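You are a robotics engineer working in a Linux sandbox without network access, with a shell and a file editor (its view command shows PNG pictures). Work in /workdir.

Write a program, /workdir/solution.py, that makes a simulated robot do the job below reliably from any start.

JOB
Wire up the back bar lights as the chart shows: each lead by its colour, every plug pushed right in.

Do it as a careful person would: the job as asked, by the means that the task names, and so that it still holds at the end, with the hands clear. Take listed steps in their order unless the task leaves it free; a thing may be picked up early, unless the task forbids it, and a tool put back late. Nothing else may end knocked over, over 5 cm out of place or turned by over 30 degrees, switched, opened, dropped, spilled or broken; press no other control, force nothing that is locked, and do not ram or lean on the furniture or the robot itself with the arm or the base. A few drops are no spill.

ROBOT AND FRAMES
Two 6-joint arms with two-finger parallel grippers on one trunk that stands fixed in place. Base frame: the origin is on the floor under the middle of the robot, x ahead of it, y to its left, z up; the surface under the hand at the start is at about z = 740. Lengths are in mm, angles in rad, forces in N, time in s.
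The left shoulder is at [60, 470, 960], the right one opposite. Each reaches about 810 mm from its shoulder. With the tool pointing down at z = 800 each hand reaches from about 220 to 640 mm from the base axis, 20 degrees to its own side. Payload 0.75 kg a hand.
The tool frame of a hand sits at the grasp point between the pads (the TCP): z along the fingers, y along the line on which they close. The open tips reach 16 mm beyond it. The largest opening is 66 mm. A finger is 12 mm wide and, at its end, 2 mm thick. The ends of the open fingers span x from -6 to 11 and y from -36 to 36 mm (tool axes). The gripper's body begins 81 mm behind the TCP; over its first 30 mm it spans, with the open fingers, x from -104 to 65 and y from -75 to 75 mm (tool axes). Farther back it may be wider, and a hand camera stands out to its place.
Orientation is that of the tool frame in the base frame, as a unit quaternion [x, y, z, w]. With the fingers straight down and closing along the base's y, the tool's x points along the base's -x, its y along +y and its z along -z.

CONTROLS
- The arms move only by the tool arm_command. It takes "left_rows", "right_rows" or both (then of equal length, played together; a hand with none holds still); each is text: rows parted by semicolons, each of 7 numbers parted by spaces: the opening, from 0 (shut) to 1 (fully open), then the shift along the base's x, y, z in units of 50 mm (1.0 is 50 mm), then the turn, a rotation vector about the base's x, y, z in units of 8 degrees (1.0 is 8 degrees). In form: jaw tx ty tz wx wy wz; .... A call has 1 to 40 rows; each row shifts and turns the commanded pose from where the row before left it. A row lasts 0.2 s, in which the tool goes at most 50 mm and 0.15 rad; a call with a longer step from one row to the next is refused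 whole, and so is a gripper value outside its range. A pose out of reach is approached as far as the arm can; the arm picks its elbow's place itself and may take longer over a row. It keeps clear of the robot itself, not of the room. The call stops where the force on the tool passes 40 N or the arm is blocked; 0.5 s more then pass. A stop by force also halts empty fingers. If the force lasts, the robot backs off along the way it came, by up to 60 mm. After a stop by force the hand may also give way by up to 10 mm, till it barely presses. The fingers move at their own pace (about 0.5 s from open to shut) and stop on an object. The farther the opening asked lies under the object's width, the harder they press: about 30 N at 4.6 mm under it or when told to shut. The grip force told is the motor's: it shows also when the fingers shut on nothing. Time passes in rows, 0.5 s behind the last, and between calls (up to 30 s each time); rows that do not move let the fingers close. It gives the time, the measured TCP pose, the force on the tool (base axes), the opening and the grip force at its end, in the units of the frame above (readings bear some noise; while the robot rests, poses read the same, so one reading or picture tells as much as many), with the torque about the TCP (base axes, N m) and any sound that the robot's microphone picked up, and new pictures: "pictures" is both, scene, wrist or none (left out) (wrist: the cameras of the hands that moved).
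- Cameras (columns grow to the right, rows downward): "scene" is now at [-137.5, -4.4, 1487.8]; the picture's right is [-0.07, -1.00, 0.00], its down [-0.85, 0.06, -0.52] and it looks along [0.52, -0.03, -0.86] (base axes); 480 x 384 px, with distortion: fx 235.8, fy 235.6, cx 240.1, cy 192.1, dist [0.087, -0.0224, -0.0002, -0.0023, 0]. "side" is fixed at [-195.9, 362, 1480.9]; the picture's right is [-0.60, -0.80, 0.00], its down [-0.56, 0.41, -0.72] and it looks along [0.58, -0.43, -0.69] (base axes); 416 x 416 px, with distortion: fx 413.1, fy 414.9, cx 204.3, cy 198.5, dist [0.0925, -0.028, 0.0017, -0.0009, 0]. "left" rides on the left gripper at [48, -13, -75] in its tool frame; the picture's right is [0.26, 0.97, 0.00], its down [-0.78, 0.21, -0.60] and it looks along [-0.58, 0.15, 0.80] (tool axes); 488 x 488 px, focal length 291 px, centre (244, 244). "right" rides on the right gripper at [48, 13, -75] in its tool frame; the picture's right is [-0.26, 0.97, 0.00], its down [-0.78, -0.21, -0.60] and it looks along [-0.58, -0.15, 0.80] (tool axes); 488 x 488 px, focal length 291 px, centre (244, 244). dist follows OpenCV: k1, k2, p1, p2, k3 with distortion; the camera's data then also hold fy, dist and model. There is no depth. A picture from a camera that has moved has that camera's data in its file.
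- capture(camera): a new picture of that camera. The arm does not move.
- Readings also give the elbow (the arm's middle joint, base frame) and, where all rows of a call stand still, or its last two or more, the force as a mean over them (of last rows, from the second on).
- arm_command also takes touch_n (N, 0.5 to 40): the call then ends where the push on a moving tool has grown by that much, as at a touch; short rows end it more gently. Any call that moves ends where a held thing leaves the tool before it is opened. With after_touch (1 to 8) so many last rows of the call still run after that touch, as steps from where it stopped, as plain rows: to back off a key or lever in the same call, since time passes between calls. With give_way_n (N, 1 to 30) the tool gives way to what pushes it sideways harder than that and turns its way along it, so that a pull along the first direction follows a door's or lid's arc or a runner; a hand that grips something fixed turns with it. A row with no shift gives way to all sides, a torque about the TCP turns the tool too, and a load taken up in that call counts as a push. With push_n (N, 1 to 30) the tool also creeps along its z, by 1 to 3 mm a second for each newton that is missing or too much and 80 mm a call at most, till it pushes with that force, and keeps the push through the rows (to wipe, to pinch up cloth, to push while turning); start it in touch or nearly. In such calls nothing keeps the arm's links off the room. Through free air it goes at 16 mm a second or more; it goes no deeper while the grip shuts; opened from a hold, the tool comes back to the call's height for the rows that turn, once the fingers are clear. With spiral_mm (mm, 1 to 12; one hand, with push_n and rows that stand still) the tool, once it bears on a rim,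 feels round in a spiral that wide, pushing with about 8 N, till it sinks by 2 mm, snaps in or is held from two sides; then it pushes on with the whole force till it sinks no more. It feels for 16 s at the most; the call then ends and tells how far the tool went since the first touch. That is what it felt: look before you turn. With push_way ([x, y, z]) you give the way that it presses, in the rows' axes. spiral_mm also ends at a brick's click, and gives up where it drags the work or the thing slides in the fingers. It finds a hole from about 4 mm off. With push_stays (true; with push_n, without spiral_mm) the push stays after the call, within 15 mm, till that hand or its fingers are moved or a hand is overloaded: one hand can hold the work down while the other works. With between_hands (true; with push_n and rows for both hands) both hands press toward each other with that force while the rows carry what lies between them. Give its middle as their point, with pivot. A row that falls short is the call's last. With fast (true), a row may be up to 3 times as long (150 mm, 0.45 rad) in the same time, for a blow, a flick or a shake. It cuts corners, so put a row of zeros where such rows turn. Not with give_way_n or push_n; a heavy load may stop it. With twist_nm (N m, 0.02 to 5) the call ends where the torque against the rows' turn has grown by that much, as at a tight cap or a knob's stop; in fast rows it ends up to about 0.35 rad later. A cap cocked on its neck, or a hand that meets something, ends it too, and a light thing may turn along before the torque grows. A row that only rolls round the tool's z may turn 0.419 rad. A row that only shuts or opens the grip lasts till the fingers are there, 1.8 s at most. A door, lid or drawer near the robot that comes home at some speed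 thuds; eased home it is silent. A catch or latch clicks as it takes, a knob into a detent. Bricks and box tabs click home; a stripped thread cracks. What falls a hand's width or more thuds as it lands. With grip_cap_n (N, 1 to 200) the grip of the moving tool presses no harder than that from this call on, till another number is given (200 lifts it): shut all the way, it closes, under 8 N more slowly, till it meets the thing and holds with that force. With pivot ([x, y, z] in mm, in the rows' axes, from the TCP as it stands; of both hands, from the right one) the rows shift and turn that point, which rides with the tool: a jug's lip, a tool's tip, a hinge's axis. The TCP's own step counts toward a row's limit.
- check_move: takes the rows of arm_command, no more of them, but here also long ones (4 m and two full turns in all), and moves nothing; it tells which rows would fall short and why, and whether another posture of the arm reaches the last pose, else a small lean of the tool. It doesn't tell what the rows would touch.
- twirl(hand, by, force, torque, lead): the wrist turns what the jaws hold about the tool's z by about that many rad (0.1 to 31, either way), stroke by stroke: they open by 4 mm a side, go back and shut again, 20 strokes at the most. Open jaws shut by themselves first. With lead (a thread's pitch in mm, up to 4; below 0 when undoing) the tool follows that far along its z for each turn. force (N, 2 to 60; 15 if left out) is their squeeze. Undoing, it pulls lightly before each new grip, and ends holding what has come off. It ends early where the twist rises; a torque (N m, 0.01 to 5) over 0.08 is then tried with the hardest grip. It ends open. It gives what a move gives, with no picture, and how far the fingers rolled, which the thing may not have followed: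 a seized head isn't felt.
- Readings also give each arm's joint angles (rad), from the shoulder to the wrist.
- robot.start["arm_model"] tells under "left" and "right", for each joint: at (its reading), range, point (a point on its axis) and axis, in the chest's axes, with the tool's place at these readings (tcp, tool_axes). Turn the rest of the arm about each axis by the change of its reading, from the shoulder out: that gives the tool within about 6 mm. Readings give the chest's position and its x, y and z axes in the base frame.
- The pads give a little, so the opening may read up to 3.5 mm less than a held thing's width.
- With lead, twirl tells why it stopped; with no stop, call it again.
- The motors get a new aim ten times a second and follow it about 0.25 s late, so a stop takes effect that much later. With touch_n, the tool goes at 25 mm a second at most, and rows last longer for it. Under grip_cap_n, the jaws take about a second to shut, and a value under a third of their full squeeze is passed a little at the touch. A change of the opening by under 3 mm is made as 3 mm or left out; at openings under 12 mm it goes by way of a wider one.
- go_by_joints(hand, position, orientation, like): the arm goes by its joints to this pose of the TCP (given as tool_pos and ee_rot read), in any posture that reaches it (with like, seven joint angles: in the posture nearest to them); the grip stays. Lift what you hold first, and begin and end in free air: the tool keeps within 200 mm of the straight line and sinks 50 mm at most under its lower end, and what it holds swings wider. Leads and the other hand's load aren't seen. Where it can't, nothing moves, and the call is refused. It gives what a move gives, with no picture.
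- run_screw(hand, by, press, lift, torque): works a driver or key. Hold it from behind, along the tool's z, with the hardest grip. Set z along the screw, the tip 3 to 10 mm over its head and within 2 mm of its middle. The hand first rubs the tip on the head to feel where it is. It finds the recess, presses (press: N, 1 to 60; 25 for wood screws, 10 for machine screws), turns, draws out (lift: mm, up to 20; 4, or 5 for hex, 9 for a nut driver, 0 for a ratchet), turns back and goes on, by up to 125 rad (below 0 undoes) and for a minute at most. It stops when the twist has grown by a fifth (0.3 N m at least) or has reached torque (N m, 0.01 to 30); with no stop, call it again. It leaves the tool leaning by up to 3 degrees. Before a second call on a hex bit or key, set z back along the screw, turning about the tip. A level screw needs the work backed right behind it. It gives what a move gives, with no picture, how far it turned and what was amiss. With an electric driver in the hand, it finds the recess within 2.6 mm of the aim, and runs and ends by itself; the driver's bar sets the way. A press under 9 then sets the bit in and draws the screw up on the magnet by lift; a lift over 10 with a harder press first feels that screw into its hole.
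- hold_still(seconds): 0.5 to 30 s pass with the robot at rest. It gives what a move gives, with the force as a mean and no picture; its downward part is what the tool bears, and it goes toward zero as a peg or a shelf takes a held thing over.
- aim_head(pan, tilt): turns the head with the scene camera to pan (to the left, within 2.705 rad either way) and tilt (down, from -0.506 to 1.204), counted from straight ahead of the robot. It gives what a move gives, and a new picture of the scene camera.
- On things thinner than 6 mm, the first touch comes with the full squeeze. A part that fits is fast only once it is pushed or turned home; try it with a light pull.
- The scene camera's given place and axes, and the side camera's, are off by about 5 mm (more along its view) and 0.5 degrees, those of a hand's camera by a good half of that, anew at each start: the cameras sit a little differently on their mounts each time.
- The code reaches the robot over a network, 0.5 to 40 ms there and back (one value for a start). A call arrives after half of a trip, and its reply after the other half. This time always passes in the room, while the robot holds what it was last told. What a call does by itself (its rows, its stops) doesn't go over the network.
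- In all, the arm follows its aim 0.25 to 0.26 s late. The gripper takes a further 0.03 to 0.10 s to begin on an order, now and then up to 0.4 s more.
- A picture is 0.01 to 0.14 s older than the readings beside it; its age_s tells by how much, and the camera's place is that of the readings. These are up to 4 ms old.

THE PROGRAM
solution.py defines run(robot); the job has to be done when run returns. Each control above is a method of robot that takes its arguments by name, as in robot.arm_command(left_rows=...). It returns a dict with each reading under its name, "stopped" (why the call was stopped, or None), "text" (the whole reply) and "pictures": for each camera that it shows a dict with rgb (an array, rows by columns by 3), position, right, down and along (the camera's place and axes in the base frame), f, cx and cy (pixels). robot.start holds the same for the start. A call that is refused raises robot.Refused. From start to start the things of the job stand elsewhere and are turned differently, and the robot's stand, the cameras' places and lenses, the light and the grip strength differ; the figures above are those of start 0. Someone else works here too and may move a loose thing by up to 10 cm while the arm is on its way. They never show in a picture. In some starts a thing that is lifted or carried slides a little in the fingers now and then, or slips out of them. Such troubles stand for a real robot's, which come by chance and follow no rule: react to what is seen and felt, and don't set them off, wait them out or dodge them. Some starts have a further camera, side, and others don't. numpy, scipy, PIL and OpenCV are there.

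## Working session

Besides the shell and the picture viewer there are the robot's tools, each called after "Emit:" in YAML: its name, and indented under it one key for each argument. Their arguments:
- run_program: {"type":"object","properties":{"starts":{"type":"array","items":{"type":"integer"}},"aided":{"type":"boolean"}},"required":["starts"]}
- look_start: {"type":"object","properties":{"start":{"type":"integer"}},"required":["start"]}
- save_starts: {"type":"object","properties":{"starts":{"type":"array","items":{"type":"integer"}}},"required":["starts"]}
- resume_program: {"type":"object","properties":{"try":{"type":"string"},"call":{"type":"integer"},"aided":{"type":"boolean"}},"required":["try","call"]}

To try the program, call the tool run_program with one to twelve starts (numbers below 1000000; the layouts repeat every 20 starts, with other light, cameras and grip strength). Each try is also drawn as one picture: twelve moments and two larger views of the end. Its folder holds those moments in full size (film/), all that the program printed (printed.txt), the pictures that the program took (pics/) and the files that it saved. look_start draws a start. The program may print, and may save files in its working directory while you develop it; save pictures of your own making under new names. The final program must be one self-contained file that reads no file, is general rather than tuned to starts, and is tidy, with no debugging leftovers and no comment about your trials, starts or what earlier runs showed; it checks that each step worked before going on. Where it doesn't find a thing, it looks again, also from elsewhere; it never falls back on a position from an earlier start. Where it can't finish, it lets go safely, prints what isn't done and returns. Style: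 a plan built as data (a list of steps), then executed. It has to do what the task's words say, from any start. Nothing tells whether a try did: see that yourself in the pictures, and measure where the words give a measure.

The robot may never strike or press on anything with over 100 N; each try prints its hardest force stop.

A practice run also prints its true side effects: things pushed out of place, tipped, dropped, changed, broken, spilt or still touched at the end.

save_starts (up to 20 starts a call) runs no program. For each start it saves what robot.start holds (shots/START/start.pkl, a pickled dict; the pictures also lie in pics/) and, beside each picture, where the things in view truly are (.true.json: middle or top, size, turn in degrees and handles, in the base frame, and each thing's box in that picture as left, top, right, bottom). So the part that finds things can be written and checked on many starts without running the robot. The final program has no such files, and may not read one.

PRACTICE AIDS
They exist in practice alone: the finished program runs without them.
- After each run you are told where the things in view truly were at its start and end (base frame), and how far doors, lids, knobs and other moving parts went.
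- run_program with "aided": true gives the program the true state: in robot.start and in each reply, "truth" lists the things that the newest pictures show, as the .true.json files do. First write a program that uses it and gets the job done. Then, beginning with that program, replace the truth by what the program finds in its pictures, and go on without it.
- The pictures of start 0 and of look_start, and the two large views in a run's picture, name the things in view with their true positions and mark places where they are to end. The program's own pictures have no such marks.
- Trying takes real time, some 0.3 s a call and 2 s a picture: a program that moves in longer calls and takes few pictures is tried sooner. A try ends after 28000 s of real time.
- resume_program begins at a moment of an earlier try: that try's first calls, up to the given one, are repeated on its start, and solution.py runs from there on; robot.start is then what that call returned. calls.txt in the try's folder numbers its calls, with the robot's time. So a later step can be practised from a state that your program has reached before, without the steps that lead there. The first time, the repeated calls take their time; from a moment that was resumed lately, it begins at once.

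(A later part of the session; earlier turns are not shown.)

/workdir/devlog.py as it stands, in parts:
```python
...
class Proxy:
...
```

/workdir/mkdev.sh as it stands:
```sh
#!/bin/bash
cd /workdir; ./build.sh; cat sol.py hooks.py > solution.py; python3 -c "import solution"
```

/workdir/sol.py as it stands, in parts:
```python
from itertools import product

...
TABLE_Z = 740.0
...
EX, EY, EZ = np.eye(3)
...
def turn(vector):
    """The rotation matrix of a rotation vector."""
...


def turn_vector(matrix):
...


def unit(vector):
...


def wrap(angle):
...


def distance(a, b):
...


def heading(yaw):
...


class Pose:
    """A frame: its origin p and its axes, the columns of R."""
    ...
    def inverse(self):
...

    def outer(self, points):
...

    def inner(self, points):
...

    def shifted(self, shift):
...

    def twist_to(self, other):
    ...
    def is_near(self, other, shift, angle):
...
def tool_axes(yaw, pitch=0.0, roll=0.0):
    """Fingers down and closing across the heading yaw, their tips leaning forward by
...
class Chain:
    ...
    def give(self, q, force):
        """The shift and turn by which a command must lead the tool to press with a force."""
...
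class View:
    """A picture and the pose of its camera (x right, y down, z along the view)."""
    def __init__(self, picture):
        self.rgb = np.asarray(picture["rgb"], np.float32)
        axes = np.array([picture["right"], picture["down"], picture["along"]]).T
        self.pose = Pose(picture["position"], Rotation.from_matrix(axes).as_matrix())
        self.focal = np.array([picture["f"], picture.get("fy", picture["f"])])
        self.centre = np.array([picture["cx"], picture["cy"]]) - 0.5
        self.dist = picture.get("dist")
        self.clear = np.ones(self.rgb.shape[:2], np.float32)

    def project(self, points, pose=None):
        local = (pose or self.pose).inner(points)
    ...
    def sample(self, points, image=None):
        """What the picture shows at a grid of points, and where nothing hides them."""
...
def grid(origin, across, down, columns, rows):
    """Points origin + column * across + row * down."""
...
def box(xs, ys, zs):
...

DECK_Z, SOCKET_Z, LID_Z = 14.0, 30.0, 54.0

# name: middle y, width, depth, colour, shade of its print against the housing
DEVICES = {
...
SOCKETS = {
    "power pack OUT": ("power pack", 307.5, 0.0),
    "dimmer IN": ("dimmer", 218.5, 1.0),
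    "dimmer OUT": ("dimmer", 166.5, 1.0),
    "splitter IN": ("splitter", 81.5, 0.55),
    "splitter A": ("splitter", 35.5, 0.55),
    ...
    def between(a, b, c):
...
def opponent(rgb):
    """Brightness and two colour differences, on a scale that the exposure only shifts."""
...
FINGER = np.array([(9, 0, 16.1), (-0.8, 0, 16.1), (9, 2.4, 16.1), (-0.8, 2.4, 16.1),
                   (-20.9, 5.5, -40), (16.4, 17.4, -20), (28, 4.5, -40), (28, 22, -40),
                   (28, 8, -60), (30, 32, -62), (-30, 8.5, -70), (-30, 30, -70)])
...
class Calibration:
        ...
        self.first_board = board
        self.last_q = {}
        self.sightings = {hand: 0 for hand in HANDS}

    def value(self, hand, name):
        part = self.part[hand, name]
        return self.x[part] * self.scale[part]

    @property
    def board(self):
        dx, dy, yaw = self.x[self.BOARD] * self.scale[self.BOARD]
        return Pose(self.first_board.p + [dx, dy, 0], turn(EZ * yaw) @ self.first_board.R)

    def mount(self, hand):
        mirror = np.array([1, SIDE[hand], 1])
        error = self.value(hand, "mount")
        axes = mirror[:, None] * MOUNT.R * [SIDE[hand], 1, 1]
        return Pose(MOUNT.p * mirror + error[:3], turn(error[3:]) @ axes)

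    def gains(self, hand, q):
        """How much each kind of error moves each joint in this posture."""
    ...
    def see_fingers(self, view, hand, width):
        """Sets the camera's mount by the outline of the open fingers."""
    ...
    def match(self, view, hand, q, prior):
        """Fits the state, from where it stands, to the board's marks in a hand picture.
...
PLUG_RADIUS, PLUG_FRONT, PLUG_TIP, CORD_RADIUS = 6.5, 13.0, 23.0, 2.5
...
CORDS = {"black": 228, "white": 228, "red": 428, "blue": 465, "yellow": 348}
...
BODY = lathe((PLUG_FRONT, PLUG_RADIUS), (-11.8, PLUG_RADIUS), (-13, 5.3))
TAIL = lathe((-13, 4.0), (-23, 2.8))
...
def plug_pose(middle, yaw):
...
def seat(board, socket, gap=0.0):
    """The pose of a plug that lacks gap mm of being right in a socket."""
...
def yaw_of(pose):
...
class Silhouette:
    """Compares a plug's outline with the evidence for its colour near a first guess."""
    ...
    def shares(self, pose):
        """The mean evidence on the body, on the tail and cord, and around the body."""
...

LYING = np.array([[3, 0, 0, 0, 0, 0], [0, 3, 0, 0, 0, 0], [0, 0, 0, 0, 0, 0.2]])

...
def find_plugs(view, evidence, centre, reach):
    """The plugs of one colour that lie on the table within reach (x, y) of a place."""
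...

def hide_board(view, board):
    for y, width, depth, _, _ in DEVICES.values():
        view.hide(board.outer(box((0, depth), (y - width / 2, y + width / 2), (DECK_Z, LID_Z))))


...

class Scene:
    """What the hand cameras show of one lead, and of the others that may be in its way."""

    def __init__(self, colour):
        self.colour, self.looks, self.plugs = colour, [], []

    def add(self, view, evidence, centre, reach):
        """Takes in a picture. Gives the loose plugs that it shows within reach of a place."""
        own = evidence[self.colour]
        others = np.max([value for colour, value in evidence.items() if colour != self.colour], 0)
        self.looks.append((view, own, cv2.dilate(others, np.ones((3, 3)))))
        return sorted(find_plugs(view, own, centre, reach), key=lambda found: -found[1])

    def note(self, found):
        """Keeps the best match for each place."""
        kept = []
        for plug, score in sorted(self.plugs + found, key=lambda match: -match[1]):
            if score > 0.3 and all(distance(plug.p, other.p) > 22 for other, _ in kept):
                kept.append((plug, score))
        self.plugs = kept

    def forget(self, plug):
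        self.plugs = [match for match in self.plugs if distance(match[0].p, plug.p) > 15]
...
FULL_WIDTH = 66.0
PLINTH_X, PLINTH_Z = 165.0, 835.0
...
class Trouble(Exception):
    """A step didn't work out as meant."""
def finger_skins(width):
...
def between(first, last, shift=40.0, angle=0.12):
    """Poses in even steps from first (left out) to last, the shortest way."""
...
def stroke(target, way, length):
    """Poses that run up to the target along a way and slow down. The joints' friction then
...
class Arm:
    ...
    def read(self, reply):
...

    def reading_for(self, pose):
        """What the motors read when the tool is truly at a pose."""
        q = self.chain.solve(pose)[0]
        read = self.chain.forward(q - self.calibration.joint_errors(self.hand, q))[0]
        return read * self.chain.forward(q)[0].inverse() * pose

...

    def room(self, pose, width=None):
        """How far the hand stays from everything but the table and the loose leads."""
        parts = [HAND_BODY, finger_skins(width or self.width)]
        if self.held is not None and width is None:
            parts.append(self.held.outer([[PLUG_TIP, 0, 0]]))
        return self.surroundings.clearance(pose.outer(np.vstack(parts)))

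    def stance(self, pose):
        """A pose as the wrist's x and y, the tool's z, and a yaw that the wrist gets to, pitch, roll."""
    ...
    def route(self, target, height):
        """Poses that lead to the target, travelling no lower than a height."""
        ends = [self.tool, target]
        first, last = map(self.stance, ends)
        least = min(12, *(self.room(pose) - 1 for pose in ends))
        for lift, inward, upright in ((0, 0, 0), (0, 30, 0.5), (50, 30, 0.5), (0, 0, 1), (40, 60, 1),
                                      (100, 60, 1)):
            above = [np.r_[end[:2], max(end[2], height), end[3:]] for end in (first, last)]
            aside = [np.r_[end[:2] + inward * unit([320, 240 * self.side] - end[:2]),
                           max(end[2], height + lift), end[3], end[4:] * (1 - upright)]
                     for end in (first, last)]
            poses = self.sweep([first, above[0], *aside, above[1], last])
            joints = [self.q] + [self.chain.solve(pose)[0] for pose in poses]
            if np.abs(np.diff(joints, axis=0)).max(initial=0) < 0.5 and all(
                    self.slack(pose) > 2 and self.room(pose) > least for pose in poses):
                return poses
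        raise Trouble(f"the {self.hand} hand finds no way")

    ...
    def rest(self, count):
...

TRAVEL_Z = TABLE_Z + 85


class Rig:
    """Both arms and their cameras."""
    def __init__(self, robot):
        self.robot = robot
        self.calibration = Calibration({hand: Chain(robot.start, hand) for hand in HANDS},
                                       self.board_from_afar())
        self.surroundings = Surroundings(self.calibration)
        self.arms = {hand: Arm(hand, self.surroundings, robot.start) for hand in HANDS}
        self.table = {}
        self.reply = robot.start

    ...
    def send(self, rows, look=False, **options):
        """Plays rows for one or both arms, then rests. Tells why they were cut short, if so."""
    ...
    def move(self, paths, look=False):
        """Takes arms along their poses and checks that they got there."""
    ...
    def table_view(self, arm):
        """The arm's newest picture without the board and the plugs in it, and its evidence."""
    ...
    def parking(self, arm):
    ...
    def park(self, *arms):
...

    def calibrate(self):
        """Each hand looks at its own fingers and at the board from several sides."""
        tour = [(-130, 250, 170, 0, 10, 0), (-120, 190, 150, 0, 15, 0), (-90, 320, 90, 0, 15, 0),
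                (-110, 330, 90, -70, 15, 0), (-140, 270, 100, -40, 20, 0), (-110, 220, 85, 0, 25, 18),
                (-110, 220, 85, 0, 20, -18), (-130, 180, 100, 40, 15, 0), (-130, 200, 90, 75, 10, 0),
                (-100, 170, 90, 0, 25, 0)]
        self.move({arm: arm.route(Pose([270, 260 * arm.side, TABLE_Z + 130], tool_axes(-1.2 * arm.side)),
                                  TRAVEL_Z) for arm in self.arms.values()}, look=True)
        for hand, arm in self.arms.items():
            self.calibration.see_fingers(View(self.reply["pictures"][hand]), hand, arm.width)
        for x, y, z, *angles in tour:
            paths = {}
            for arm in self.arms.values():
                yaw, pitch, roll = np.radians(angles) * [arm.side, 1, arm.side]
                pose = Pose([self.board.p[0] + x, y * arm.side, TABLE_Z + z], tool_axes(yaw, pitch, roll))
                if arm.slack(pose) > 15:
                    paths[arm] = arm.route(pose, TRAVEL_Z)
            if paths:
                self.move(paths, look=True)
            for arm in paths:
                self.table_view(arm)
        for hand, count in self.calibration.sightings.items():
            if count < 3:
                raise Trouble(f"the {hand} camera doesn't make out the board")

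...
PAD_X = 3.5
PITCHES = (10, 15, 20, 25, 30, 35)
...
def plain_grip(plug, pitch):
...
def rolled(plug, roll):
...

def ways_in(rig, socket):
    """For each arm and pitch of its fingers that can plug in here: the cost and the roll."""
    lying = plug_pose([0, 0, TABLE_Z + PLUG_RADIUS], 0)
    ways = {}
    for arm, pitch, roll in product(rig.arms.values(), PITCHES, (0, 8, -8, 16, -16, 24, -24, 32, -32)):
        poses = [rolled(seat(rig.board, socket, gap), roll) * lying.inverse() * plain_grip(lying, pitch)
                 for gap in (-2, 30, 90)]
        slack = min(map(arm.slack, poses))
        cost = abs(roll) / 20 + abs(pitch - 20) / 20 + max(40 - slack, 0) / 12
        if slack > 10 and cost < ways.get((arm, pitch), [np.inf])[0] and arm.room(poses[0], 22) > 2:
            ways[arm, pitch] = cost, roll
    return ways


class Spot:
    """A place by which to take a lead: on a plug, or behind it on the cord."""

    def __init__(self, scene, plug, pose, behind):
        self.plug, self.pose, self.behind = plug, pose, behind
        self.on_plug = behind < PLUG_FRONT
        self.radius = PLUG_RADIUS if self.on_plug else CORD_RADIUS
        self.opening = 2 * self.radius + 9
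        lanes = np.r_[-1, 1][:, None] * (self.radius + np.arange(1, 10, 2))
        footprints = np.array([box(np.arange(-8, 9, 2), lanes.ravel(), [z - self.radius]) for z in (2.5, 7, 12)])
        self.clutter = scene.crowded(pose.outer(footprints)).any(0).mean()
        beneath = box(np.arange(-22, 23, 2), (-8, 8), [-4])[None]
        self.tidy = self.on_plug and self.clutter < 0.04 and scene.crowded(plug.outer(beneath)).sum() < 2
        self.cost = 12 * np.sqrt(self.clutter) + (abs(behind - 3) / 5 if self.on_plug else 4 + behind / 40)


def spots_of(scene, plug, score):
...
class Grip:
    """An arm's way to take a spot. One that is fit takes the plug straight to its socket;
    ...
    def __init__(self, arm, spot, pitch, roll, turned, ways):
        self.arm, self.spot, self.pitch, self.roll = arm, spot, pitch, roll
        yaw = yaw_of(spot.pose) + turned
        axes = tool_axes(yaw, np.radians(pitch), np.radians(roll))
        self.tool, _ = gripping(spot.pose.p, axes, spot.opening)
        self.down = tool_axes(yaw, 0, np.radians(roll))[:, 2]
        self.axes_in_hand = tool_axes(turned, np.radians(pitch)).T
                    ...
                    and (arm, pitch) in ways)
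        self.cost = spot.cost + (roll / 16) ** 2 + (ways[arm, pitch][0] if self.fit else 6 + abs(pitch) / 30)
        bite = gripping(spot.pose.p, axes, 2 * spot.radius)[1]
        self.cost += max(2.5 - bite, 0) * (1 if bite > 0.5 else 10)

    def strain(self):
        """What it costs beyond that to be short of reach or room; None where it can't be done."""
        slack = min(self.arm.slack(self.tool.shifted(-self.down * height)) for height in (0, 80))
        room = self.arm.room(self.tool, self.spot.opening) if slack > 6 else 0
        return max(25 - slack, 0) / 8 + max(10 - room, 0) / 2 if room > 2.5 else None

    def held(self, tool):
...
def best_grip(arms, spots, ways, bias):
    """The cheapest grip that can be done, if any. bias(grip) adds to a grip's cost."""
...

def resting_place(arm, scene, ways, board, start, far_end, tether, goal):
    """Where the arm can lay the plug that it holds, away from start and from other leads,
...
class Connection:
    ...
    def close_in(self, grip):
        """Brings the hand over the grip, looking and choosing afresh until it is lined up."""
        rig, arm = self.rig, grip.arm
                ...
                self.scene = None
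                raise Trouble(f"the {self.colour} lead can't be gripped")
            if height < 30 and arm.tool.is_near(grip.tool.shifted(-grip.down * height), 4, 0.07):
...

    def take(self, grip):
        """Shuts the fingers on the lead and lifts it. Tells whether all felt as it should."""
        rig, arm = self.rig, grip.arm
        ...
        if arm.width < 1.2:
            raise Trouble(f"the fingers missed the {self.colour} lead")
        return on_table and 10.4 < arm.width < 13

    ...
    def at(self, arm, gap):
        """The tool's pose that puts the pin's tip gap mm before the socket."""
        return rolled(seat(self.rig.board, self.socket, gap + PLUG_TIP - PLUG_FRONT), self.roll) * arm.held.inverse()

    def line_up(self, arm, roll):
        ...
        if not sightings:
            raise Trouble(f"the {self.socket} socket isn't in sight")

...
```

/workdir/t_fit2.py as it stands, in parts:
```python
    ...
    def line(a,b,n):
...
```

View /workdir/v/a.jpg

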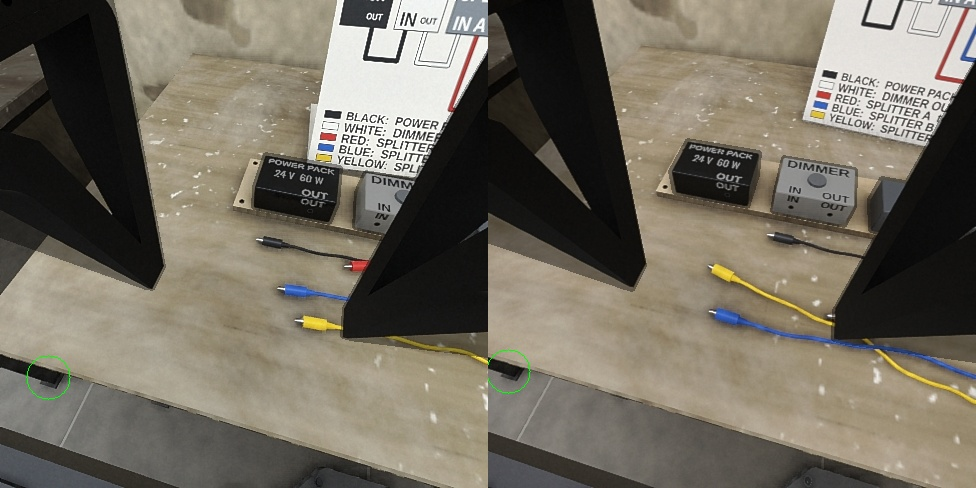

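```bash
cd /workdir && cp -r src src_010 && python3 - <<'E'
import re
def sub(path,old,new,count=1):
    s=open(path).read();assert old in s,(path,old[:60]);open(path,'w').write(s.replace(old,new,count))
# ---- board
sub('src/p2_board.py','DECK_Z, SOCKET_Z, LID_Z = 14.0, 30.0, 54.0\n','DECK_Z, SOCKET_Z, LID_Z = 14.0, 30.0, 54.0\nTABLE_FRONT, TABLE_SIDE = -270.0, 650.0\n')
# ---- plugs
sub('src/p4_plugs.py','''LYING = np.array(''','''class Outline:
    """Compares the edges of a nearby plug with those in a picture, whatever its colour."""

    WAYS = 16

    def __init__(self, view):
        def flanks(image, x, y):
            return sum(cv2.warpAffine(image, np.float32([[1, 0, k * x], [0, 1, k * y]]), image.shape[::-1])
                       for k in (1, -1))
        colours = cv2.GaussianBlur(opponent(view.rgb) * np.float32([1, 0.6, 0.6]), (0, 0), 0.8)
        dx, dy = (cv2.Sobel(colours, cv2.CV_32F, *order) / 8 for order in ((1, 0), (0, 1)))
        maps = []
        for angle in np.arange(self.WAYS) * np.pi / self.WAYS:
            x, y, _ = heading(angle)
            slope = np.linalg.norm(x * dx + y * dy, axis=-1).astype(np.float32)
            slope = (slope + flanks(slope, -1.5 * y, 1.5 * x)) / 3
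            beside = flanks(slope, 2.5 * x, 2.5 * y) / 2
            maps.append(np.maximum(slope - beside, 0) / (slope + beside + 0.025))
        self.view, self.maps = view, np.vstack(maps)

    def edges(self, pose):
        """Both ends of short pieces of the plug's visible edges. Each edge runs between two
        places given as x, radius and the angle from the camera's side."""
        _, y, z = pose.inner(self.view.pose.p)
        grazing = np.arccos(6.35 / max(np.hypot(y, z), 7))
        edges = [((13, 6.35, -1.2), (13, 6.35, 1.2), 16), ((-12.6, 6.35, -1.2), (-12.6, 6.35, 1.2), 8),
                 ((-23.2, 2.76, -1.3), (-23.2, 2.76, 1.3), 10)]
        for side in (1, -1):
            edges += [((12, 6.35, side * grazing), (-12.6, 6.35, side * grazing), 14),
                      ((-12.6, 6.35, side * 1.6), (-12.6, 6.35, side * 2.6), 7),
                      ((-15.6, 3.6, side * 1.6), (-23.2, 2.76, side * 1.6), 8)]
        lines = [np.linspace(*edge) for edge in edges]
        x, radius, angle = np.vstack([np.dstack([line[:-1], line[1:]]) for line in lines]).transpose(1, 2, 0)
        angle = angle + np.arctan2(z, y)
        return pose.outer(np.dstack([x, radius * np.cos(angle), radius * np.sin(angle)]))

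    def scores(self, pose, shifts):
        """How well the edges match with the plug shifted by each of these."""
        first, last = self.edges(pose)
        across, down = (self.view.project(last) - self.view.project(first)).T
        ways = np.round(np.arctan2(across, -down) / np.pi * self.WAYS) % self.WAYS
        rows = len(self.view.rgb)
        uv = np.clip(self.view.project((first + last) / 2 + shifts[:, None]), 0, rows - 1)
        uv[..., 1] += ways * rows
        return cv2.remap(self.maps, uv.astype(np.float32), None, cv2.INTER_LINEAR).mean(1)

    def fit(self, guess, shifts, pitches, oddness):
        """The best of the guess's shifts and pitches, refined, and its score.
        oddness(shifts, pitch) counts against unlikely ones."""
        for _ in range(2):
            scores = np.array([self.scores(guess * Pose(np.zeros(3), turn(EY * pitch)), shifts @ guess.R.T)
                               - 0.01 * oddness(shifts, pitch) for pitch in pitches])
            row, column = np.unravel_index(np.argmax(scores), scores.shape)
            shift, pitch = shifts[column], pitches[row]
            shifts = shift + box(np.linspace(-1, 1, 11), np.linspace(-0.4, 0.4, 5), np.linspace(-1, 1, 11))
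            pitches = pitch + np.linspace(-0.06, 0.06, 9)
        return guess * Pose(shift, turn(EY * pitch)), scores.max()

    def in_hand(self, guess):
        """A plug between the fingers: it may have slid, or have lain with its pin down."""
        def oddness(shifts, pitch):
            x, y, z = shifts.T
            return ((x / 4) ** 2 + (y / 0.3) ** 2 + ((z - 11 * abs(pitch)) / (1 + 8 * abs(pitch))) ** 2
                    + np.log1p((pitch / 0.06) ** 2))
        return self.fit(guess, box(np.arange(-9, 9.1, 0.5), [0], np.arange(-7, 7.1, 0.5)),
                        np.arange(-0.4, 0.9, 0.04), oddness)

    def in_socket(self, home):
        """A plug that is in a socket, or part way out of it."""
        def oddness(shifts, pitch):
            return ((shifts / [6, 0.8, 0.8]) ** 2).sum(1) + (pitch / 0.03) ** 2
        near = np.arange(-1.5, 1.6, 0.5)
        return self.fit(home, box(np.arange(-10, 2.1, 0.5), near, near), [0.0], oddness)


LYING = np.array(''')
sub('src/p4_plugs.py','''def hide_board(view, board):''','''def on_table(board, points, margin):
    x, y, _ = np.moveaxis(board.inner(points), -1, 0)
    return (x > TABLE_FRONT + margin) & (np.abs(y) < TABLE_SIDE - margin)


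def hide_board(view, board):''')
s=open('src/p4_plugs.py').read()
a=s.index('class Scene:');b=s.index('    def note(self, found):')
s=s[:a]+'''class Scene:
    """What the hand cameras show of one lead, and of the others that may be in its way."""

    def __init__(self, colour, board):
        self.colour, self.board, self.looks, self.plugs = colour, board, [], []

    def add(self, view, evidence, centre, reach):
        """Takes in a picture. Gives the loose plugs that it shows within reach of a place."""
        own = evidence[self.colour]
        others = np.max([value for colour, value in evidence.items() if colour != self.colour], 0)
        self.looks.append((view, own, cv2.dilate(others, np.ones((3, 3)))))
        return sorted((match for match in find_plugs(view, own, centre, reach)
                       if on_table(self.board, match[0].p, 8)), key=lambda match: -match[1])

'''+s[b:]
open('src/p4_plugs.py','w').write(s)
# ---- arm
sub('src/p5_arm.py','''        least = min(12, *(self.room(pose) - 1 for pose in ends))
''','''        room, slack = min(12, *(self.room(pose) - 1 for pose in ends)), min(2, self.slack(ends[0]) - 3)
''')
sub('src/p5_arm.py','self.slack(pose) > 2 and self.room(pose) > least','self.slack(pose) > slack and self.room(pose) > room')
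# ---- rig
s=open('src/p6_rig.py').read()
a=s.index('    def calibrate(self):')
s=s[:a]+'''    def look_from(self, arm, pose, height=TRAVEL_Z):
        """Takes one hand to a pose, or as near as it reaches, for a picture."""
        while arm.slack(pose) < 15 and distance(pose.p, self.parking(arm).p) > 20:
            pose = pose.shifted(20 * unit(self.parking(arm).p - pose.p))
        self.park(*self.others(arm))
        arm.opening = FULL_WIDTH
        self.move({arm: arm.route(pose, height)}, look=True)

    def calibrate(self):
        """Each hand looks at its own fingers and at the board from several sides."""
        tour = [(-130, 250, 170, 0, 10, 0), (-120, 190, 150, 0, 15, 0), (-90, 320, 90, 0, 15, 0),
                (-110, 330, 90, -70, 15, 0), (-140, 270, 100, -40, 20, 0), (-110, 220, 85, 0, 25, 18),
                (-110, 220, 85, 0, 20, -18), (-130, 180, 100, 40, 15, 0), (-100, 170, 90, 0, 25, 0)]
        unseen = list(self.arms.values())
        for height, yaw in ((130, -1.2), (100, 1.2), (90, 0.0)):
            if unseen:
                self.move({arm: arm.route(Pose([270, 260 * arm.side, TABLE_Z + height], tool_axes(yaw * arm.side)),
                                          TRAVEL_Z) for arm in unseen}, look=True)
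                unseen = [arm for arm in unseen if not self.calibration.see_fingers(
                    View(self.reply["pictures"][arm.hand]), arm.hand, arm.width)]
        for back in (0, 30, -15):
            for x, y, z, *angles in tour:
                poses = {arm: Pose([self.board.p[0] + x - back, (y + back) * arm.side, TABLE_Z + z],
                                   tool_axes(*np.radians(angles) * [arm.side, 1, arm.side]))
                         for arm in self.arms.values()}
                paths = {arm: arm.route(pose, TRAVEL_Z) for arm, pose in poses.items() if arm.slack(pose) > 15}
                if paths:
                    self.move(paths, look=True)
                for arm in paths:
                    self.table_view(arm)
            if min(self.calibration.sightings.values()) > 3:
                return
        raise Trouble("the hand cameras don't make out the board")

    def survey(self, colour, near_y, aslant):
        """Looks over the table from above, first near a y of the board, with the hands turned
        by aslant. Yields the scene after each picture."""
        scene, front = Scene(colour, self.board), self.board.p[0]
        stations = product((-520, -330, -110, 110, 330, 520), ((255, -0.05, 0), (front - 150, 0.17, 150)))
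        for y, (x, pitch, _) in sorted(stations, key=lambda station: abs(station[0] - near_y) + station[1][2]):
            arm = self.arms["left" if y > 0 else "right"]
            self.look_from(arm, Pose([x, self.board.p[1] + y, TABLE_Z + 245], tool_axes(aslant, pitch)))
            view, evidence = self.table_view(arm)
            scene.note(scene.add(view, evidence, [(PLINTH_X + front + 20) / 2, view.pose.p[1]],
                                 [(front + 20 - PLINTH_X) / 2, 260]))
            yield scene

    def gap_in(self, arm, view, socket, colour):
        """How many mm a picture shows a plug to lack of being right in; None if there is none."""
        home = seat(self.board, socket)
        plug, score = Outline(view).in_socket(home)
        hide_board(view, self.board)
        body, tail, _ = Silhouette(view, self.evidence(arm, view)[colour], plug, 4).shares(plug)
        return -home.inner(plug.p)[0] if max(body, tail) > 0.15 and score > 0.06 else None

    def inspect(self, socket, colour):
        """Looks at a socket from ahead, and from aslant unless its plug is seen to be right in."""
        home, gap = seat(self.board, socket), None
        arm = self.arms["left" if home.p[1] > 0 else "right"]
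        for yaw in (0.0, -0.7 * arm.side):
            pose = home.shifted(EZ * 62) * Pose(-22 * heading(yaw), tool_axes(yaw, 0.35))
            self.look_from(arm, pose)
            seen = self.gap_in(arm, self.view(arm), socket, colour)
            gap = gap if seen is None else seen
            if gap is not None and gap < SEATED:
                break
        return gap


'''
s=s.replace('TRAVEL_Z = TABLE_Z + 85\n','TRAVEL_Z = TABLE_Z + 85\nSEATED = 2.2  # a plug that seems to lack less than this is right in\n')
open('src/p6_rig.py','w').write(s)
# ---- grips
s=open('src/p7_grips.py').read()
a=s.index('def ways_in(rig, socket):');b=s.index('class Spot:')
s=s[:a]+'''def plain_hold(pitch):
    lying = plug_pose([0, 0, TABLE_Z + PLUG_RADIUS], 0)
    return plain_grip(lying, pitch).inverse() * lying


def way_in(arm, board, socket, held):
    """The cost and the roll of the best way to plug in what an arm holds so, if there is one."""
    ways = []
    for roll in (0, 8, -8, 16, -16, 24, -24, 32, -32):
        poses = [rolled(seat(board, socket, gap), roll) * held.inverse() for gap in (-2, 30, 90)]
        slack = min(map(arm.slack, poses))
        if slack > 10 and arm.room(poses[0], 22) > 1.5:
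            ways.append((abs(roll) / 16 + max(50 - slack, 0) / 12, roll))
    return min(ways, default=None)


def ways_in(rig, socket):
    """For each arm and pitch of its fingers that can plug in here, what that costs."""
    ways = {(arm, pitch): way_in(arm, rig.board, socket, plain_hold(pitch))
            for arm, pitch in product(rig.arms.values(), PITCHES)}
    return {(arm, pitch): way[0] + abs(pitch - 20) / 20 for (arm, pitch), way in ways.items() if way}


'''+s[b:]
s=s.replace('(ways[arm, pitch][0] if self.fit','(ways[arm, pitch] if self.fit')
s=s.replace('''        return max(25 - slack, 0) / 8 + max(10 - room, 0) / 2 if room > 2.5 else None
''','''        if room < 2.5:
            return None
        coils = self.fit and abs(self.arm.stance(self.tool)[3]) > np.pi
        return max(25 - slack, 0) / 8 + max(10 - room, 0) / 2 + 10 * coils
''')
s=s.replace('''"""What it costs beyond that to be short of reach or room; None where it can't be done."""''','''"""What it costs beyond that to be short of reach or room, or to turn the plug the long
        way round; None where it can't be done."""''')
a=s.index('def resting_place(')
s=s[:a]+'''def resting_place(arm, scene, takers, dislike):
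    """Where the arm can lay the plug that it holds, clear of other leads and in reach of one
    of the takers. dislike(places, yaw) adds to the cost of each place."""
    board, cell = scene.board, 3.0
    corner = np.array([board.p[0], board.p[1] + TABLE_SIDE, TABLE_Z])
    cells = grid(corner, -EY * cell, -EX * cell, int(2 * TABLE_SIDE / cell), int(-TABLE_FRONT / cell))
    crowded = np.any([scene.crowded(cells + EZ * z) for z in (2.5, 8, 16, 25)], 0)
    free = cell * cv2.distanceTransform(np.uint8(~crowded), cv2.DIST_L2, 3)
    places = cells[::4, ::4].reshape(-1, 3) + EZ * (PLUG_RADIUS + 1)
    places = places[on_table(board, places, 45) & arm.may_reach(places)
                    & np.any([taker.may_reach(places) for taker, _ in takers], 0)]
    yaws = np.radians(np.arange(-170, 180, 20))
    costs = np.array([dislike(places, yaw) for yaw in yaws])
    for (cost, yaw), along in product(zip(costs, yaws), (-np.linalg.norm(arm.held.p) - 5, -5, 15)):
        points = places + along * heading(yaw)
        row, column = np.clip(np.round((corner - points) / cell).astype(int).T[:2], 0,
                              np.array(free.shape)[:, None] - 1)
        cost += np.maximum(28 - free[row, column], 0) / 6
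        cost += np.maximum(np.maximum(board.inner(points)[:, 0] + 75, 250 - points[:, 0]), 0) / 12
    for index in np.argsort(costs, axis=None)[:6000]:
        turned, place = np.unravel_index(index, costs.shape)
        plug = plug_pose(places[place], yaws[turned])
        tool = plug * arm.held.inverse()
        if (np.isfinite(costs[turned, place]) and min(arm.slack(tool.shifted(EZ * z)) for z in (0, 80)) > 12
                and any(taker.slack(plain_grip(plug, pitch)) > 35 for taker, pitch in takers)
                and abs(arm.stance(tool)[3] - arm.stance(arm.tool)[3]) < 2.6 and arm.room(tool) > 12):
            return plug
    return None


'''
open('src/p7_grips.py','w').write(s)
sub('src/p5_arm.py','''    def room(self, pose, width=None):''','''    def may_reach(self, points):
        """A quick test of places on the table."""
        return distance(points + EZ * self.chain.hand, self.chain.shoulder) < self.chain.upper + self.chain.fore

    def room(self, pose, width=None):''')
E
cat > src/p8_job.py <<'E'
# ---------------------------------------------------------------- handling a lead

class Handling:
    """Finding, taking and laying down one end of a lead: the one toward side (1: the left).
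    A step's own work is its attempt(), which tells whether the step is done."""

    ATTEMPTS = 10

    def __init__(self, rig, colour, side, near_y, ways):
        self.rig, self.colour, self.side, self.near_y, self.ways = rig, colour, side, near_y, ways
        self.plugged = rig.surroundings.plugged
        self.anchor = next((socket for socket, plug in self.plugged.items() if plug == colour), None)
        self.scene = self.start = None
        self.tried, self.missed, self.aslant = [], [], 0.0

    def carry_out(self):
        trouble = Trouble(f"the {self.colour} lead won't come to lie well")
        for _ in range(self.ATTEMPTS):
            try:
                if self.attempt():
                    return
            except Trouble as newest:
                trouble = newest
                self.let_go()
        raise trouble

    def candidates(self):
        """The likeliest loose plugs as (rank, plug, score), best first. The other end of the
        lead ranks low, since wiring the ends crosswise would coil the cord."""
        ranked = []
        for plug, score in self.scene.plugs:
            if self.anchor:
                far = distance(plug.p, seat(self.rig.board, self.anchor).p) > CORDS[self.colour] + 45
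                doubt = 1.0 if far else 0.0
            else:
                others = [other for other, match in self.scene.plugs if other is not plug and match > 0.7]
                outward = (plug.p - others[0].p if others else plug.R[:, 0])[1] * self.side
                doubt = 0.0 if outward > 0 else 0.45
            doubt += sum(0.2 for place in self.missed if distance(place, plug.p) < 15)
            ranked.append((score - doubt, plug, score))
        return sorted((entry for entry in ranked if entry[0] > 0), key=lambda entry: -entry[0])[:3]

    def find(self):
        """Looks over the table till the plug is plain to see, or all of it has been seen."""
        for self.scene in self.rig.survey(self.colour, self.near_y, self.aslant):
            ranked = self.candidates()
            if ranked and ranked[0][0] > (0.78 if len(self.scene.looks) < 4 else 0.62):
                break
        else:
            self.aslant = 0.6 if self.aslant <= 0 else -0.6
        if not ranked:
            raise Trouble(f"no {self.colour} plug is in sight")
        self.near_y = self.rig.board.inner(ranked[0][1].p)[1]
        return ranked

    def bias(self, grip):
        return sum(1.5 for tool in self.tried if tool.is_near(grip.tool, 8, 0.25))

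    def choose(self, ranked):
        for _, plug, score in ranked:
            grip = best_grip(self.rig.arms.values(), spots_of(self.scene, plug, score), self.ways, self.bias)
            if grip is not None:
                return grip
            self.missed.append(plug.p)
        raise Trouble(f"the {self.colour} lead can't be gripped")

    def close_in(self, grip):
        """Brings the hand over the grip, looking and choosing afresh until it is lined up."""
        rig, arm = self.rig, grip.arm
        rig.park(*rig.others(arm))
        for height in (55, 28, 28, 28, 28):
            arm.opening = grip.spot.opening
            hover = grip.tool.shifted(-grip.down * height)
            lined_up = arm.tool.is_near(hover, 45, 0.15)
            travel = [] if lined_up else arm.route(hover.shifted(-grip.down * 25), TRAVEL_Z)
            rig.move({arm: travel + stroke(hover, grip.down, 25)}, look=True)
            last, plug = grip, grip.spot.plug
            found = [match for match in self.scene.add(*rig.table_view(arm), plug.p, (30, 30))
                     if match[1] > 0.5 and distance(match[0].p, plug.p) < 25][:1]
            if found:
                self.scene.forget(plug)
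                self.scene.note(found)
            grip = best_grip([arm], spots_of(self.scene, *(found[0] if found else (plug, 0))), self.ways,
                             lambda new: self.bias(new) + 0.7 * (not new.tool.is_near(last.tool, 5, 0.12)))
            if grip is None or (last.spot.on_plug and not found):
                self.tried.append(last.tool)
                self.missed.append(plug.p)
                raise Trouble(f"the {self.colour} plug isn't to be had where it was seen")
            if height < 30 and arm.tool.is_near(grip.tool.shifted(-grip.down * height), 4, 0.07):
                break
        return grip

    def take(self, grip):
        """Shuts the fingers on the lead and lifts it."""
        rig, arm = self.rig, grip.arm
        self.tried.append(grip.tool)
        self.start, arm.opening = grip.spot.plug, grip.spot.opening
        rig.move({arm: stroke(grip.tool.shifted(grip.down * 1.5), grip.down, 45)})
        arm.opening = 0
        rig.send({arm: arm.rest(4)})
        arm.held = grip.held(arm.tool)
        rig.move({arm: [arm.tool.shifted(-grip.down * height) for height in (4, 12, 25, 40)]})
        if not arm.holds_something:
            raise Trouble(f"the fingers missed the {self.colour} lead")

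    def lay_down(self, arm, place):
        tool = place * arm.held.inverse()
        tool.p[2] += max(TABLE_Z + 1 - tool.outer(finger_skins(arm.width))[:, 2].min(), 0)
        self.rig.move({arm: arm.route(tool.shifted(EZ * 40), TRAVEL_Z) + stroke(tool.shifted(EZ * 14), -EZ, 26)})
        self.rig.move({arm: stroke(tool, -EZ, 30)})
        self.release(arm, EZ)
        self.near_y = self.rig.board.inner(place.p)[1]

    def release(self, arm, way, look=False):
        arm.opening, arm.held = min(arm.width + 12, FULL_WIDTH), None
        self.rig.send({arm: arm.rest(3)})
        self.rig.move({arm: [arm.tool.shifted(way * height) for height in (6, 18, 40, 65)]}, look)

    def let_go(self):
        """After something went wrong: puts back what is held, or else lets go of it where it is."""
        for arm in self.rig.arms.values():
            if arm.held is not None and arm.holds_something:
                with suppress(Trouble):
                    self.lay_down(arm, self.start)
            if arm.held is not None:
                with suppress(Trouble):
                    self.release(arm, EZ)


class SetAside(Handling):
    """Draws a loose lead out to the far left, into a lane at this x of the board."""

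    def __init__(self, rig, colour, lane):
        super().__init__(rig, colour, 1, ASIDE_Y if colour in rig.aside else 200, {})
        self.goal = rig.board.outer([lane, ASIDE_Y, PLUG_RADIUS])

    def bias(self, grip):
        return super().bias(grip) + 3 * (grip.arm.side < 0)

    def attempt(self):
        if self.anchor:
            return True
        ranked = self.find()
        if self.near_y > ASIDE_Y - 60:
            self.rig.aside.add(self.colour)
            return True
        grip = self.close_in(self.choose(ranked))
        self.take(grip)
        place = resting_place(grip.arm, self.scene, [(self.rig.arms["left"], 0)],
                              lambda places, yaw: distance(places, self.goal) / 15 + 3 * abs(wrap(yaw - np.pi / 2)))
        self.lay_down(grip.arm, place or self.start)
        return False


class PlugIn(Handling):
    """Gets one plug of a lead right into a socket."""

    def __init__(self, rig, colour, socket):
        other, = set(CHART[colour]) - {socket}
        y, other_y = SOCKETS[socket][1], SOCKETS[other][1]
        side = np.sign(y - other_y)
        if other in rig.surroundings.plugged:
            y = other_y + side * (CORDS[colour] - 30)
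        elif colour in rig.aside:
            y = ASIDE_Y - CORDS[colour]
        super().__init__(rig, colour, side, y, ways_in(rig, socket))
        self.socket, self.roll = socket, 0

    def attempt(self):
        rig = self.rig
        if self.socket in rig.doubtful:
            gap = rig.inspect(self.socket, self.colour)
            if gap is not None:
                return self.settle(gap if gap < SEATED else self.press_home(gap))
            rig.doubtful.remove(self.socket)
        if self.socket in self.plugged:
            return True
        if not self.ways:
            raise Trouble(f"the {self.socket} socket is out of reach")
        grip = self.close_in(self.choose(self.find()))
        arm = grip.arm
        self.take(grip)
        for _ in range(2):
            if not (grip.fit and self.line_up(arm)):
                break
            rig.doubtful.add(self.socket)
            if self.push(arm):
                return self.settle(self.leave(arm))
            rig.move({arm: between(arm.tool, self.at(arm, 35), 6)})
            rig.doubtful.remove(self.socket)
            self.ways = {way: cost + 0.7 * (way[0] is arm) for way, cost in self.ways.items()}
        self.lay_down(arm, resting_place(arm, self.scene, self.ways, self.dislike) or self.start)
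        return False

    def dislike(self, places, yaw):
        """What speaks against laying the plug at these places for a better grip. It should move
        a little way, with its cord drawn out behind it, and stay out of the loops of wired leads."""
        board, start = self.rig.board, self.start
        far_end = seat(board, self.anchor).outer([-80, 0, 0]) if self.anchor else start.outer([-250, 0, 0])
        moved, span = distance(places, start.p), distance(places, far_end)
        cost = (np.abs(wrap(yaw - np.arctan2(*(places - far_end).T[1::-1]))) + 0.5 * abs(wrap(yaw - yaw_of(start)))
                + moved / 150 + np.maximum(60 - moved, 0) / 10
                + np.maximum(distance(start.p, far_end) - span, 0) / 150)
        x, y, _ = board.inner(places).T
        for colour, ends in CHART.items():
            if all(socket in self.plugged for socket in ends):
                low, high = sorted(SOCKETS[socket][1] for socket in ends)
                depth = 50 + np.sqrt(CORDS[colour] ** 2 - (high - low) ** 2) / 2
                cost += 8 * ((x > -depth) & (y > low - 30) & (y < high + 30))
        if self.anchor:
            cost[span > CORDS[self.colour] - 30] = np.inf
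        return cost

    def at(self, arm, gap):
        """The tool's pose that puts the pin's tip gap mm before the socket."""
        return rolled(seat(self.rig.board, self.socket, gap + PLUG_TIP - PLUG_FRONT), self.roll) * arm.held.inverse()

    def has_way_in(self, arm):
        way = way_in(arm, self.rig.board, self.socket, arm.held) if 10.4 < arm.width < 13 else None
        if way:
            self.roll = way[1]
        return bool(way)

    def check_hold(self, arm):
        """Measures how the plug sits in the fingers. Tells whether it can be pushed in so."""
        view = self.rig.view(arm)
        guess = arm.tool * arm.held
        plug, score = Outline(view).in_hand(guess)
        _, tail, _ = Silhouette(view, self.rig.evidence(arm, view)[self.colour], plug, 4).shares(plug)
        if score < 0.1 or tail < 0.15 or not guess.is_near(plug, 12, 0.55):
            return False
        arm.held = arm.tool.inverse() * plug
        along, _, under = arm.held.inner([PAD_X, 0, FINGER[0, 2]])
        return abs(along) < 11 and under < -1.0 and self.has_way_in(arm)

    def line_up(self, arm):
        """Carries the plug to just before its socket. Tells whether it is fit to go in."""
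        rig, way = self.rig, self.rig.board.R[:, 0]
        if not self.has_way_in(arm):
            return False
        travel = [] if arm.tool.is_near(self.at(arm, 55), 40, 0.3) else arm.route(self.at(arm, 75), TRAVEL_Z - 10)
        rig.move({arm: travel + stroke(self.at(arm, 55), way, 20)}, look=True)
        if not self.check_hold(arm):
            return False
        rig.move({arm: stroke(self.at(arm, 14), way, 35)}, look=True)
        sightings = 0
        for _ in range(5):
            sightings += bool(rig.view(arm).marks)
            if sightings and arm.tool.is_near(self.at(arm, 4), 1.2, 0.015):
                break
            rig.move({arm: stroke(self.at(arm, 4), way, 22)}, look=True)
        if not sightings:
            raise Trouble(f"the {self.socket} socket isn't in sight")
        return True

    def push(self, arm):
        """Pushes the plug straight in, harder step by step. Tells whether it snapped home."""
        rig, way = self.rig, self.rig.board.R[:, 0]
        first, idle, sent = arm.tool, arm.force, np.zeros(6)
        steps_left, snapped, depths = 30, False, []
        while steps_left > 0:
            tool, target, load = arm.tool, self.at(arm, 0), arm.force - idle
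            miss = (target * arm.held).p - (tool * arm.held).p
            depth = -miss @ way
            depths.append(depth)
            at_rim = len(depths) > 3 and depth < min(5, depths[-4] + 0.6) and -load @ way > 10
            if at_rim or -load @ way > 32 or depth > 15:
                break
            aside, press = miss + depth * way, 2.0 * way * (depth > 0)
            if depth > 3:  # the socket guides the pin now, so the hand yields to it
                aside *= max(1 - 1 / np.linalg.norm(aside), 0)
                press += 0.35 * (load - load @ way * way)
            step = np.r_[1.2 * way + np.clip(0.7 * aside, -1.5, 1.5), 0.6 * tool.twist_to(target)]
            step += arm.chain.give(arm.q, press)
            sent += step
            steps_left -= 1
            stopped = rig.send({arm: [arm.row(step[:3], step[3:])]})
            if not snapped and "snap" in str(rig.reply.get("heard")):
                snapped, steps_left = True, 1
            if stopped:
                return snapped
        lead = sent - np.r_[arm.tool.p - first.p - 3 * way, first.twist_to(arm.tool)]
        rig.send({arm: [arm.row(-lead[:3] / 3, -lead[3:] / 3)] * 3})
        return snapped

    def leave(self, arm):
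        """Lets go of the plug in the socket and measures what it lacks of being right in."""
        self.release(arm, -arm.tool.R[:, 2], look=True)
        return self.rig.gap_in(arm, self.rig.view(arm), self.socket, self.colour)

    def settle(self, gap):
        if gap is None or gap >= SEATED:
            raise Trouble(f"the {self.colour} plug isn't right in")
        self.rig.doubtful.discard(self.socket)
        self.plugged[self.socket] = self.colour
        return True

    def press_home(self, gap):
        """Takes hold of a plug that hangs in the socket and pushes it right in."""
        rig = self.rig
        arm, pitch = min(self.ways, key=self.ways.get)
        held = plain_hold(pitch)
        self.roll = way_in(arm, rig.board, self.socket, held)[1]
        rig.park(*rig.others(arm))
        arm.opening = 2 * PLUG_RADIUS + 11
        for height in (30, 18, 0):
            tool = rolled(seat(rig.board, self.socket, gap), self.roll) * held.inverse()
            down = tool.R[:, 2]
            travel = arm.route(tool.shifted(-down * 55), TRAVEL_Z) if height == 30 else []
            rig.move({arm: travel + stroke(tool.shifted(-down * height), down, 25)}, look=True)
            rig.view(arm)
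        arm.opening = 0
        rig.send({arm: arm.rest(4)})
        arm.held = arm.tool.inverse() * rolled(seat(rig.board, self.socket, gap), self.roll)
        self.push(arm)
        return self.leave(arm)


E
cat > src/p9_plan.py <<'E'
# ---------------------------------------------------------------- the job

# What the wiring chart shows: each lead's colour and the sockets that it joins, left one first.
CHART = {
    "black": ("power pack OUT", "dimmer IN"),
    "white": ("dimmer OUT", "splitter IN"),
    "red": ("splitter A", "menu light"),
    "blue": ("splitter B", "till light"),
    "yellow": ("splitter C", "shelf light"),
}
ASIDE_Y = 590.0
LANES = {"black": -75.0, "white": -170.0}


def make_plan():
    """The steps as (action, colour, place). A wired lead forms a loop that would trap any plug
    lying in it. So the short leads wait at the far left while the long ones are drawn over to
    the lights, and then each plug goes in on the free side of those before it."""
    plan = [(SetAside, colour, lane) for colour, lane in LANES.items()]
    plan += [(PlugIn, colour, CHART[colour][1]) for colour in ("yellow", "red", "blue")]
    plan += [(PlugIn, colour, CHART[colour][0]) for colour in ("yellow", "blue", "red")]
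    plan += [(SetAside, "black", LANES["black"])]
    plan += [(PlugIn, colour, socket) for colour in ("white", "black") for socket in CHART[colour][::-1]]
    return plan


def check_all(rig):
    """Looks at every plug once more, and takes those that have worked loose off the list."""
    for socket, colour in sorted(rig.surroundings.plugged.items(), key=lambda item: SOCKETS[item[0]][1]):
        gap = rig.inspect(socket, colour)
        if gap is None or gap >= SEATED:
            del rig.surroundings.plugged[socket]
            rig.doubtful.add(socket)


def wire_up(rig):
    rig.calibrate()
    for _ in range(3):
        for action, colour, place in make_plan():
            try:
                action(rig, colour, place).carry_out()
            except Trouble as trouble:
                print(f"Left for later: {trouble}.")
        with suppress(Trouble):
            check_all(rig)
        if len(rig.surroundings.plugged) == len(SOCKETS):
            return


def run(robot):
    rig = None
    try:
        rig = Rig(robot)
        wire_up(rig)
    except Trouble as trouble:
        print(f"Stopped: {trouble}.")
    plugged = rig.surroundings.plugged if rig else {}
    if rig:
        with suppress(Trouble):
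            rig.park(*rig.arms.values())
    undone = [f"{colour} lead into {socket}" for colour, ends in CHART.items() for socket in ends
              if socket not in plugged]
    print("Not done: " + "; ".join(undone) if undone else "Every plug is right in.")
E
python3 - <<'E'
def sub(path,old,new,count=1):
    s=open(path).read();assert old in s,(path,old[:60]);open(path,'w').write(s.replace(old,new,count))
sub('/workdir/src/p1_geometry.py','from itertools import product','from contextlib import suppress\nfrom itertools import product')
sub('/workdir/src/p1_geometry.py','''        self.clear = np.ones(self.rgb.shape[:2], np.float32)
''','''        self.clear = np.ones(self.rgb.shape[:2], np.float32)
        self.marks = 0  # how many of the board's marks were matched in it
''')
sub('/workdir/src/p5_arm.py','''    def reading_for(self, pose):''','''    @property
    def holds_something(self):
        return self.width > 1.0

    def reading_for(self, pose):''')
sub('/workdir/src/p6_rig.py','''        self.table = {}
''','''        self.table = {}  # the table's colour, as each hand's camera shows it
        self.aside = set()  # the leads that wait at the far left
        self.doubtful = set()  # the sockets that may hold a plug which isn't right in
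''')
E
cat > hooks.py <<'E'


# ================= development hooks
import sys, time, traceback
sys.path.insert(0,'/workdir')
from devlog import Proxy, extra
np.set_printoptions(precision=1,suppress=True,linewidth=190)
_R=[None];SAVE=[True]
def say(*a): print('%3d'%len(_R[0].log),*a)
def P(p): return '(%.0f,%.0f,%.0f°)'%(p.p[0],p.p[1],np.degrees(yaw_of(p)))
def G(g): return '%s behind %d pitch %d roll %d%s %s clutter %.2f cost %.1f plug %s'%(g.arm.hand,g.spot.behind,g.pitch,g.roll,' rev' if g.axes_in_hand[1,1]<0 else '','FIT' if g.fit else 'relay',g.spot.clutter,g.cost,P(g.spot.plug))
def draw(view,poses,name,crop=None):
    if not SAVE[0]: return
    im=cv2.resize(np.uint8(np.clip(255*(view.rgb[:,:,::-1]/255)**.75,0,255)),None,fx=2,fy=2,interpolation=cv2.INTER_CUBIC)
    for pose,c in zip(poses,((0,255,0),(255,0,255),(255,255,0))*9):
        for part in (BODY,TAIL): cv2.polylines(im,[cv2.convexHull(np.int32(np.clip((view.project(pose.outer(part))*2+.5),-999,2000)*16))],True,c,1,cv2.LINE_AA,4)
    im=im[::-1,::-1]
    cv2.imwrite('%03d_%s.jpg'%(len(_R[0].log),name),im if crop is None else im[crop])
def mosaic(scene,name,marks=()):
    if not SAVE[0]: return
    x0,y0=scene.board.p[:2]+[60,660]
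    pts=grid([x0,y0,TABLE_Z+2.5],-EY,-EX,1240,345);tot=0;W=1e-6
    for v,_,_ in scene.looks:
        im,seen=v.sample(pts);w=(seen+1e-5*(np.abs(v.project(pts)-244).max(-1)<243))*(300/distance(pts,v.pose.p))**10;tot=tot+im*w[...,None];W=W+w
    im=np.uint8(np.clip(255*((tot/W[...,None])[...,::-1]/255)**.8,0,255)).copy();px=lambda p:(int(y0-p[1]),int(x0-p[0]))
    for p,s in scene.plugs:
        cv2.circle(im,px(p.outer([30,0,0])),3,(0,255,0),1);cv2.putText(im,'%.2f'%s,px(p.p+[14,0,0]),0,.4,(0,255,0))
    for p in marks: cv2.arrowedLine(im,px(p.outer([-10,0,0])),px(p.outer([10,0,0])),(255,0,255),1,tipLength=.3)
    cv2.imwrite('%03d_%s.jpg'%(len(_R[0].log),name),im)
def wrapm(cls,name,after=None,before=None):
    f=getattr(cls,name)
    def g(self,*a,**k):
        if before: before(self,*a,**k)
        t=time.process_time()
        try: r=f(self,*a,**k)
        except Trouble as e:
            if not getattr(e,'said',0): say('TROUBLE in',name,':',str(e)[:110]);e.said=1
            raise
        if after: after(self,r,time.process_time()-t,*a,**k)
        return r
    setattr(cls,name,g)
wrapm(Rig,'calibrate',lambda s,r,t:say('board',s.board.p,s.calibration.sightings))
wrapm(Handling,'find',lambda s,r,t:(say('find %d'%len(s.scene.looks),[P(p)+'%.2f/%.2f'%(k,c) for k,p,c in r]),mosaic(s.scene,'survey')))
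wrapm(Rig,'send',lambda s,r,t,*a,**k:r and say('STOP',r[:110]))
wrapm(Handling,'carry_out',None,lambda s:say('=====',s.colour,getattr(s,'socket','aside'),{(a.hand[0],p):round(float(c),1) for (a,p),c in sorted(s.ways.items(),key=lambda x:x[1])[:3]}) if getattr(s,'socket',0) not in s.plugged else 0)
wrapm(PlugIn,'attempt');wrapm(SetAside,'attempt');wrapm(Handling,'lay_down');wrapm(Handling,'release');wrapm(Rig,'inspect')
wrapm(Handling,'choose',lambda s,r,t,*a:say('choose %.0fs'%t,G(r)))
def _ci(s,r,t,*a):
    say('close_in %.0fs'%t,G(r),[round(c,2) for p,c in s.scene.plugs if distance(p.p,r.spot.plug.p)<1]);draw(s.scene.looks[-1][0],[r.spot.plug],'hover')
wrapm(Handling,'close_in',_ci)
wrapm(Handling,'take',lambda s,r,t,g:say('take w',g.arm.width,'N',_R[0].last[g.arm.hand+'_finger_force'],'miss',_miss[0]))
_held=Grip.held;_miss=[0]
def held(s,tool):
    _miss[0]=(tool.p-s.tool.p)@s.spot.pose.R;return _held(s,tool)
Grip.held=held
_rp=resting_place
def resting_place(arm,scene,*a):
    t=time.process_time();r=_rp(arm,scene,*a);say('rest at %.0fs'%(time.process_time()-t),r and P(r));mosaic(scene,'rest',[r] if r else []);return r
_fit=[None];_sh=[None]
wrapm(Outline,'fit',lambda s,r,t,g,*a:_fit.__setitem__(0,(s.view,g,*r)))
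wrapm(Silhouette,'shares',lambda s,r,t,p:_sh.__setitem__(0,np.round(np.array(r)*100).astype(int)))
def _ch(s,r,t,arm):
    v,g,p,sc=_fit[0];say('hold',r,g.inner(p.p),'pitch %.1f'%np.degrees(turn_vector(g.R.T@p.R))[1],'%.2f'%sc,_sh[0],'w',arm.width,'tip',arm.held.inner([PAD_X,0,16.1])[::2],'roll',s.roll);draw(v,[g,p],'hold',np.s_[300:740,280:700])
wrapm(PlugIn,'check_hold',_ch)
def _gi(s,r,t,arm,view,socket,colour):
    v,g,p,sc=_fit[0];say('gap',socket,r if r is None else round(r,1),g.inner(p.p),'%.2f'%sc,_sh[0],view.marks);draw(v,[p],'gap')
wrapm(Rig,'gap_in',_gi)
wrapm(PlugIn,'line_up');wrapm(PlugIn,'press_home',None,lambda s,g:say('PRESS HOME',g))
_cur=[None]
def _tr(s,r,t,*a,**k):
    if _cur[0]:
        c,arm,tr=_cur[0];tr.append('%.1f/%.0f,%.0f%s'%((arm.tool.p-c.at(arm,0).p)[0],-arm.force[0],arm.force[1],'*' if s.reply.get('heard') else ''))
wrapm(Rig,'send',_tr)
_push=PlugIn.push
def push(s,arm):
    _cur[0]=(s,arm,[]);say('push from',arm.tool.p-s.at(arm,0).p,arm.force)
    try: r=_push(s,arm)
    finally: tr=_cur[0][2];_cur[0]=None
    say('   ','SNAP' if r else 'NOSNAP',' '.join(tr));return r
PlugIn.push=push
_run=run
def run(robot):
    sys.stdout=open('out.txt','w',buffering=1);_R[0]=Proxy(robot);t=time.time()
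    try: _run(_R[0])
    except Exception: traceback.print_exc(file=sys.stdout)
    say('END real %.0f cpu %.0f'%(time.time()-t,time.process_time()))
E
./mkdev.sh; python3 -m pyflakes sol.py 2>&1 | head
```

```text
python3.13: No module named pyflakes
```

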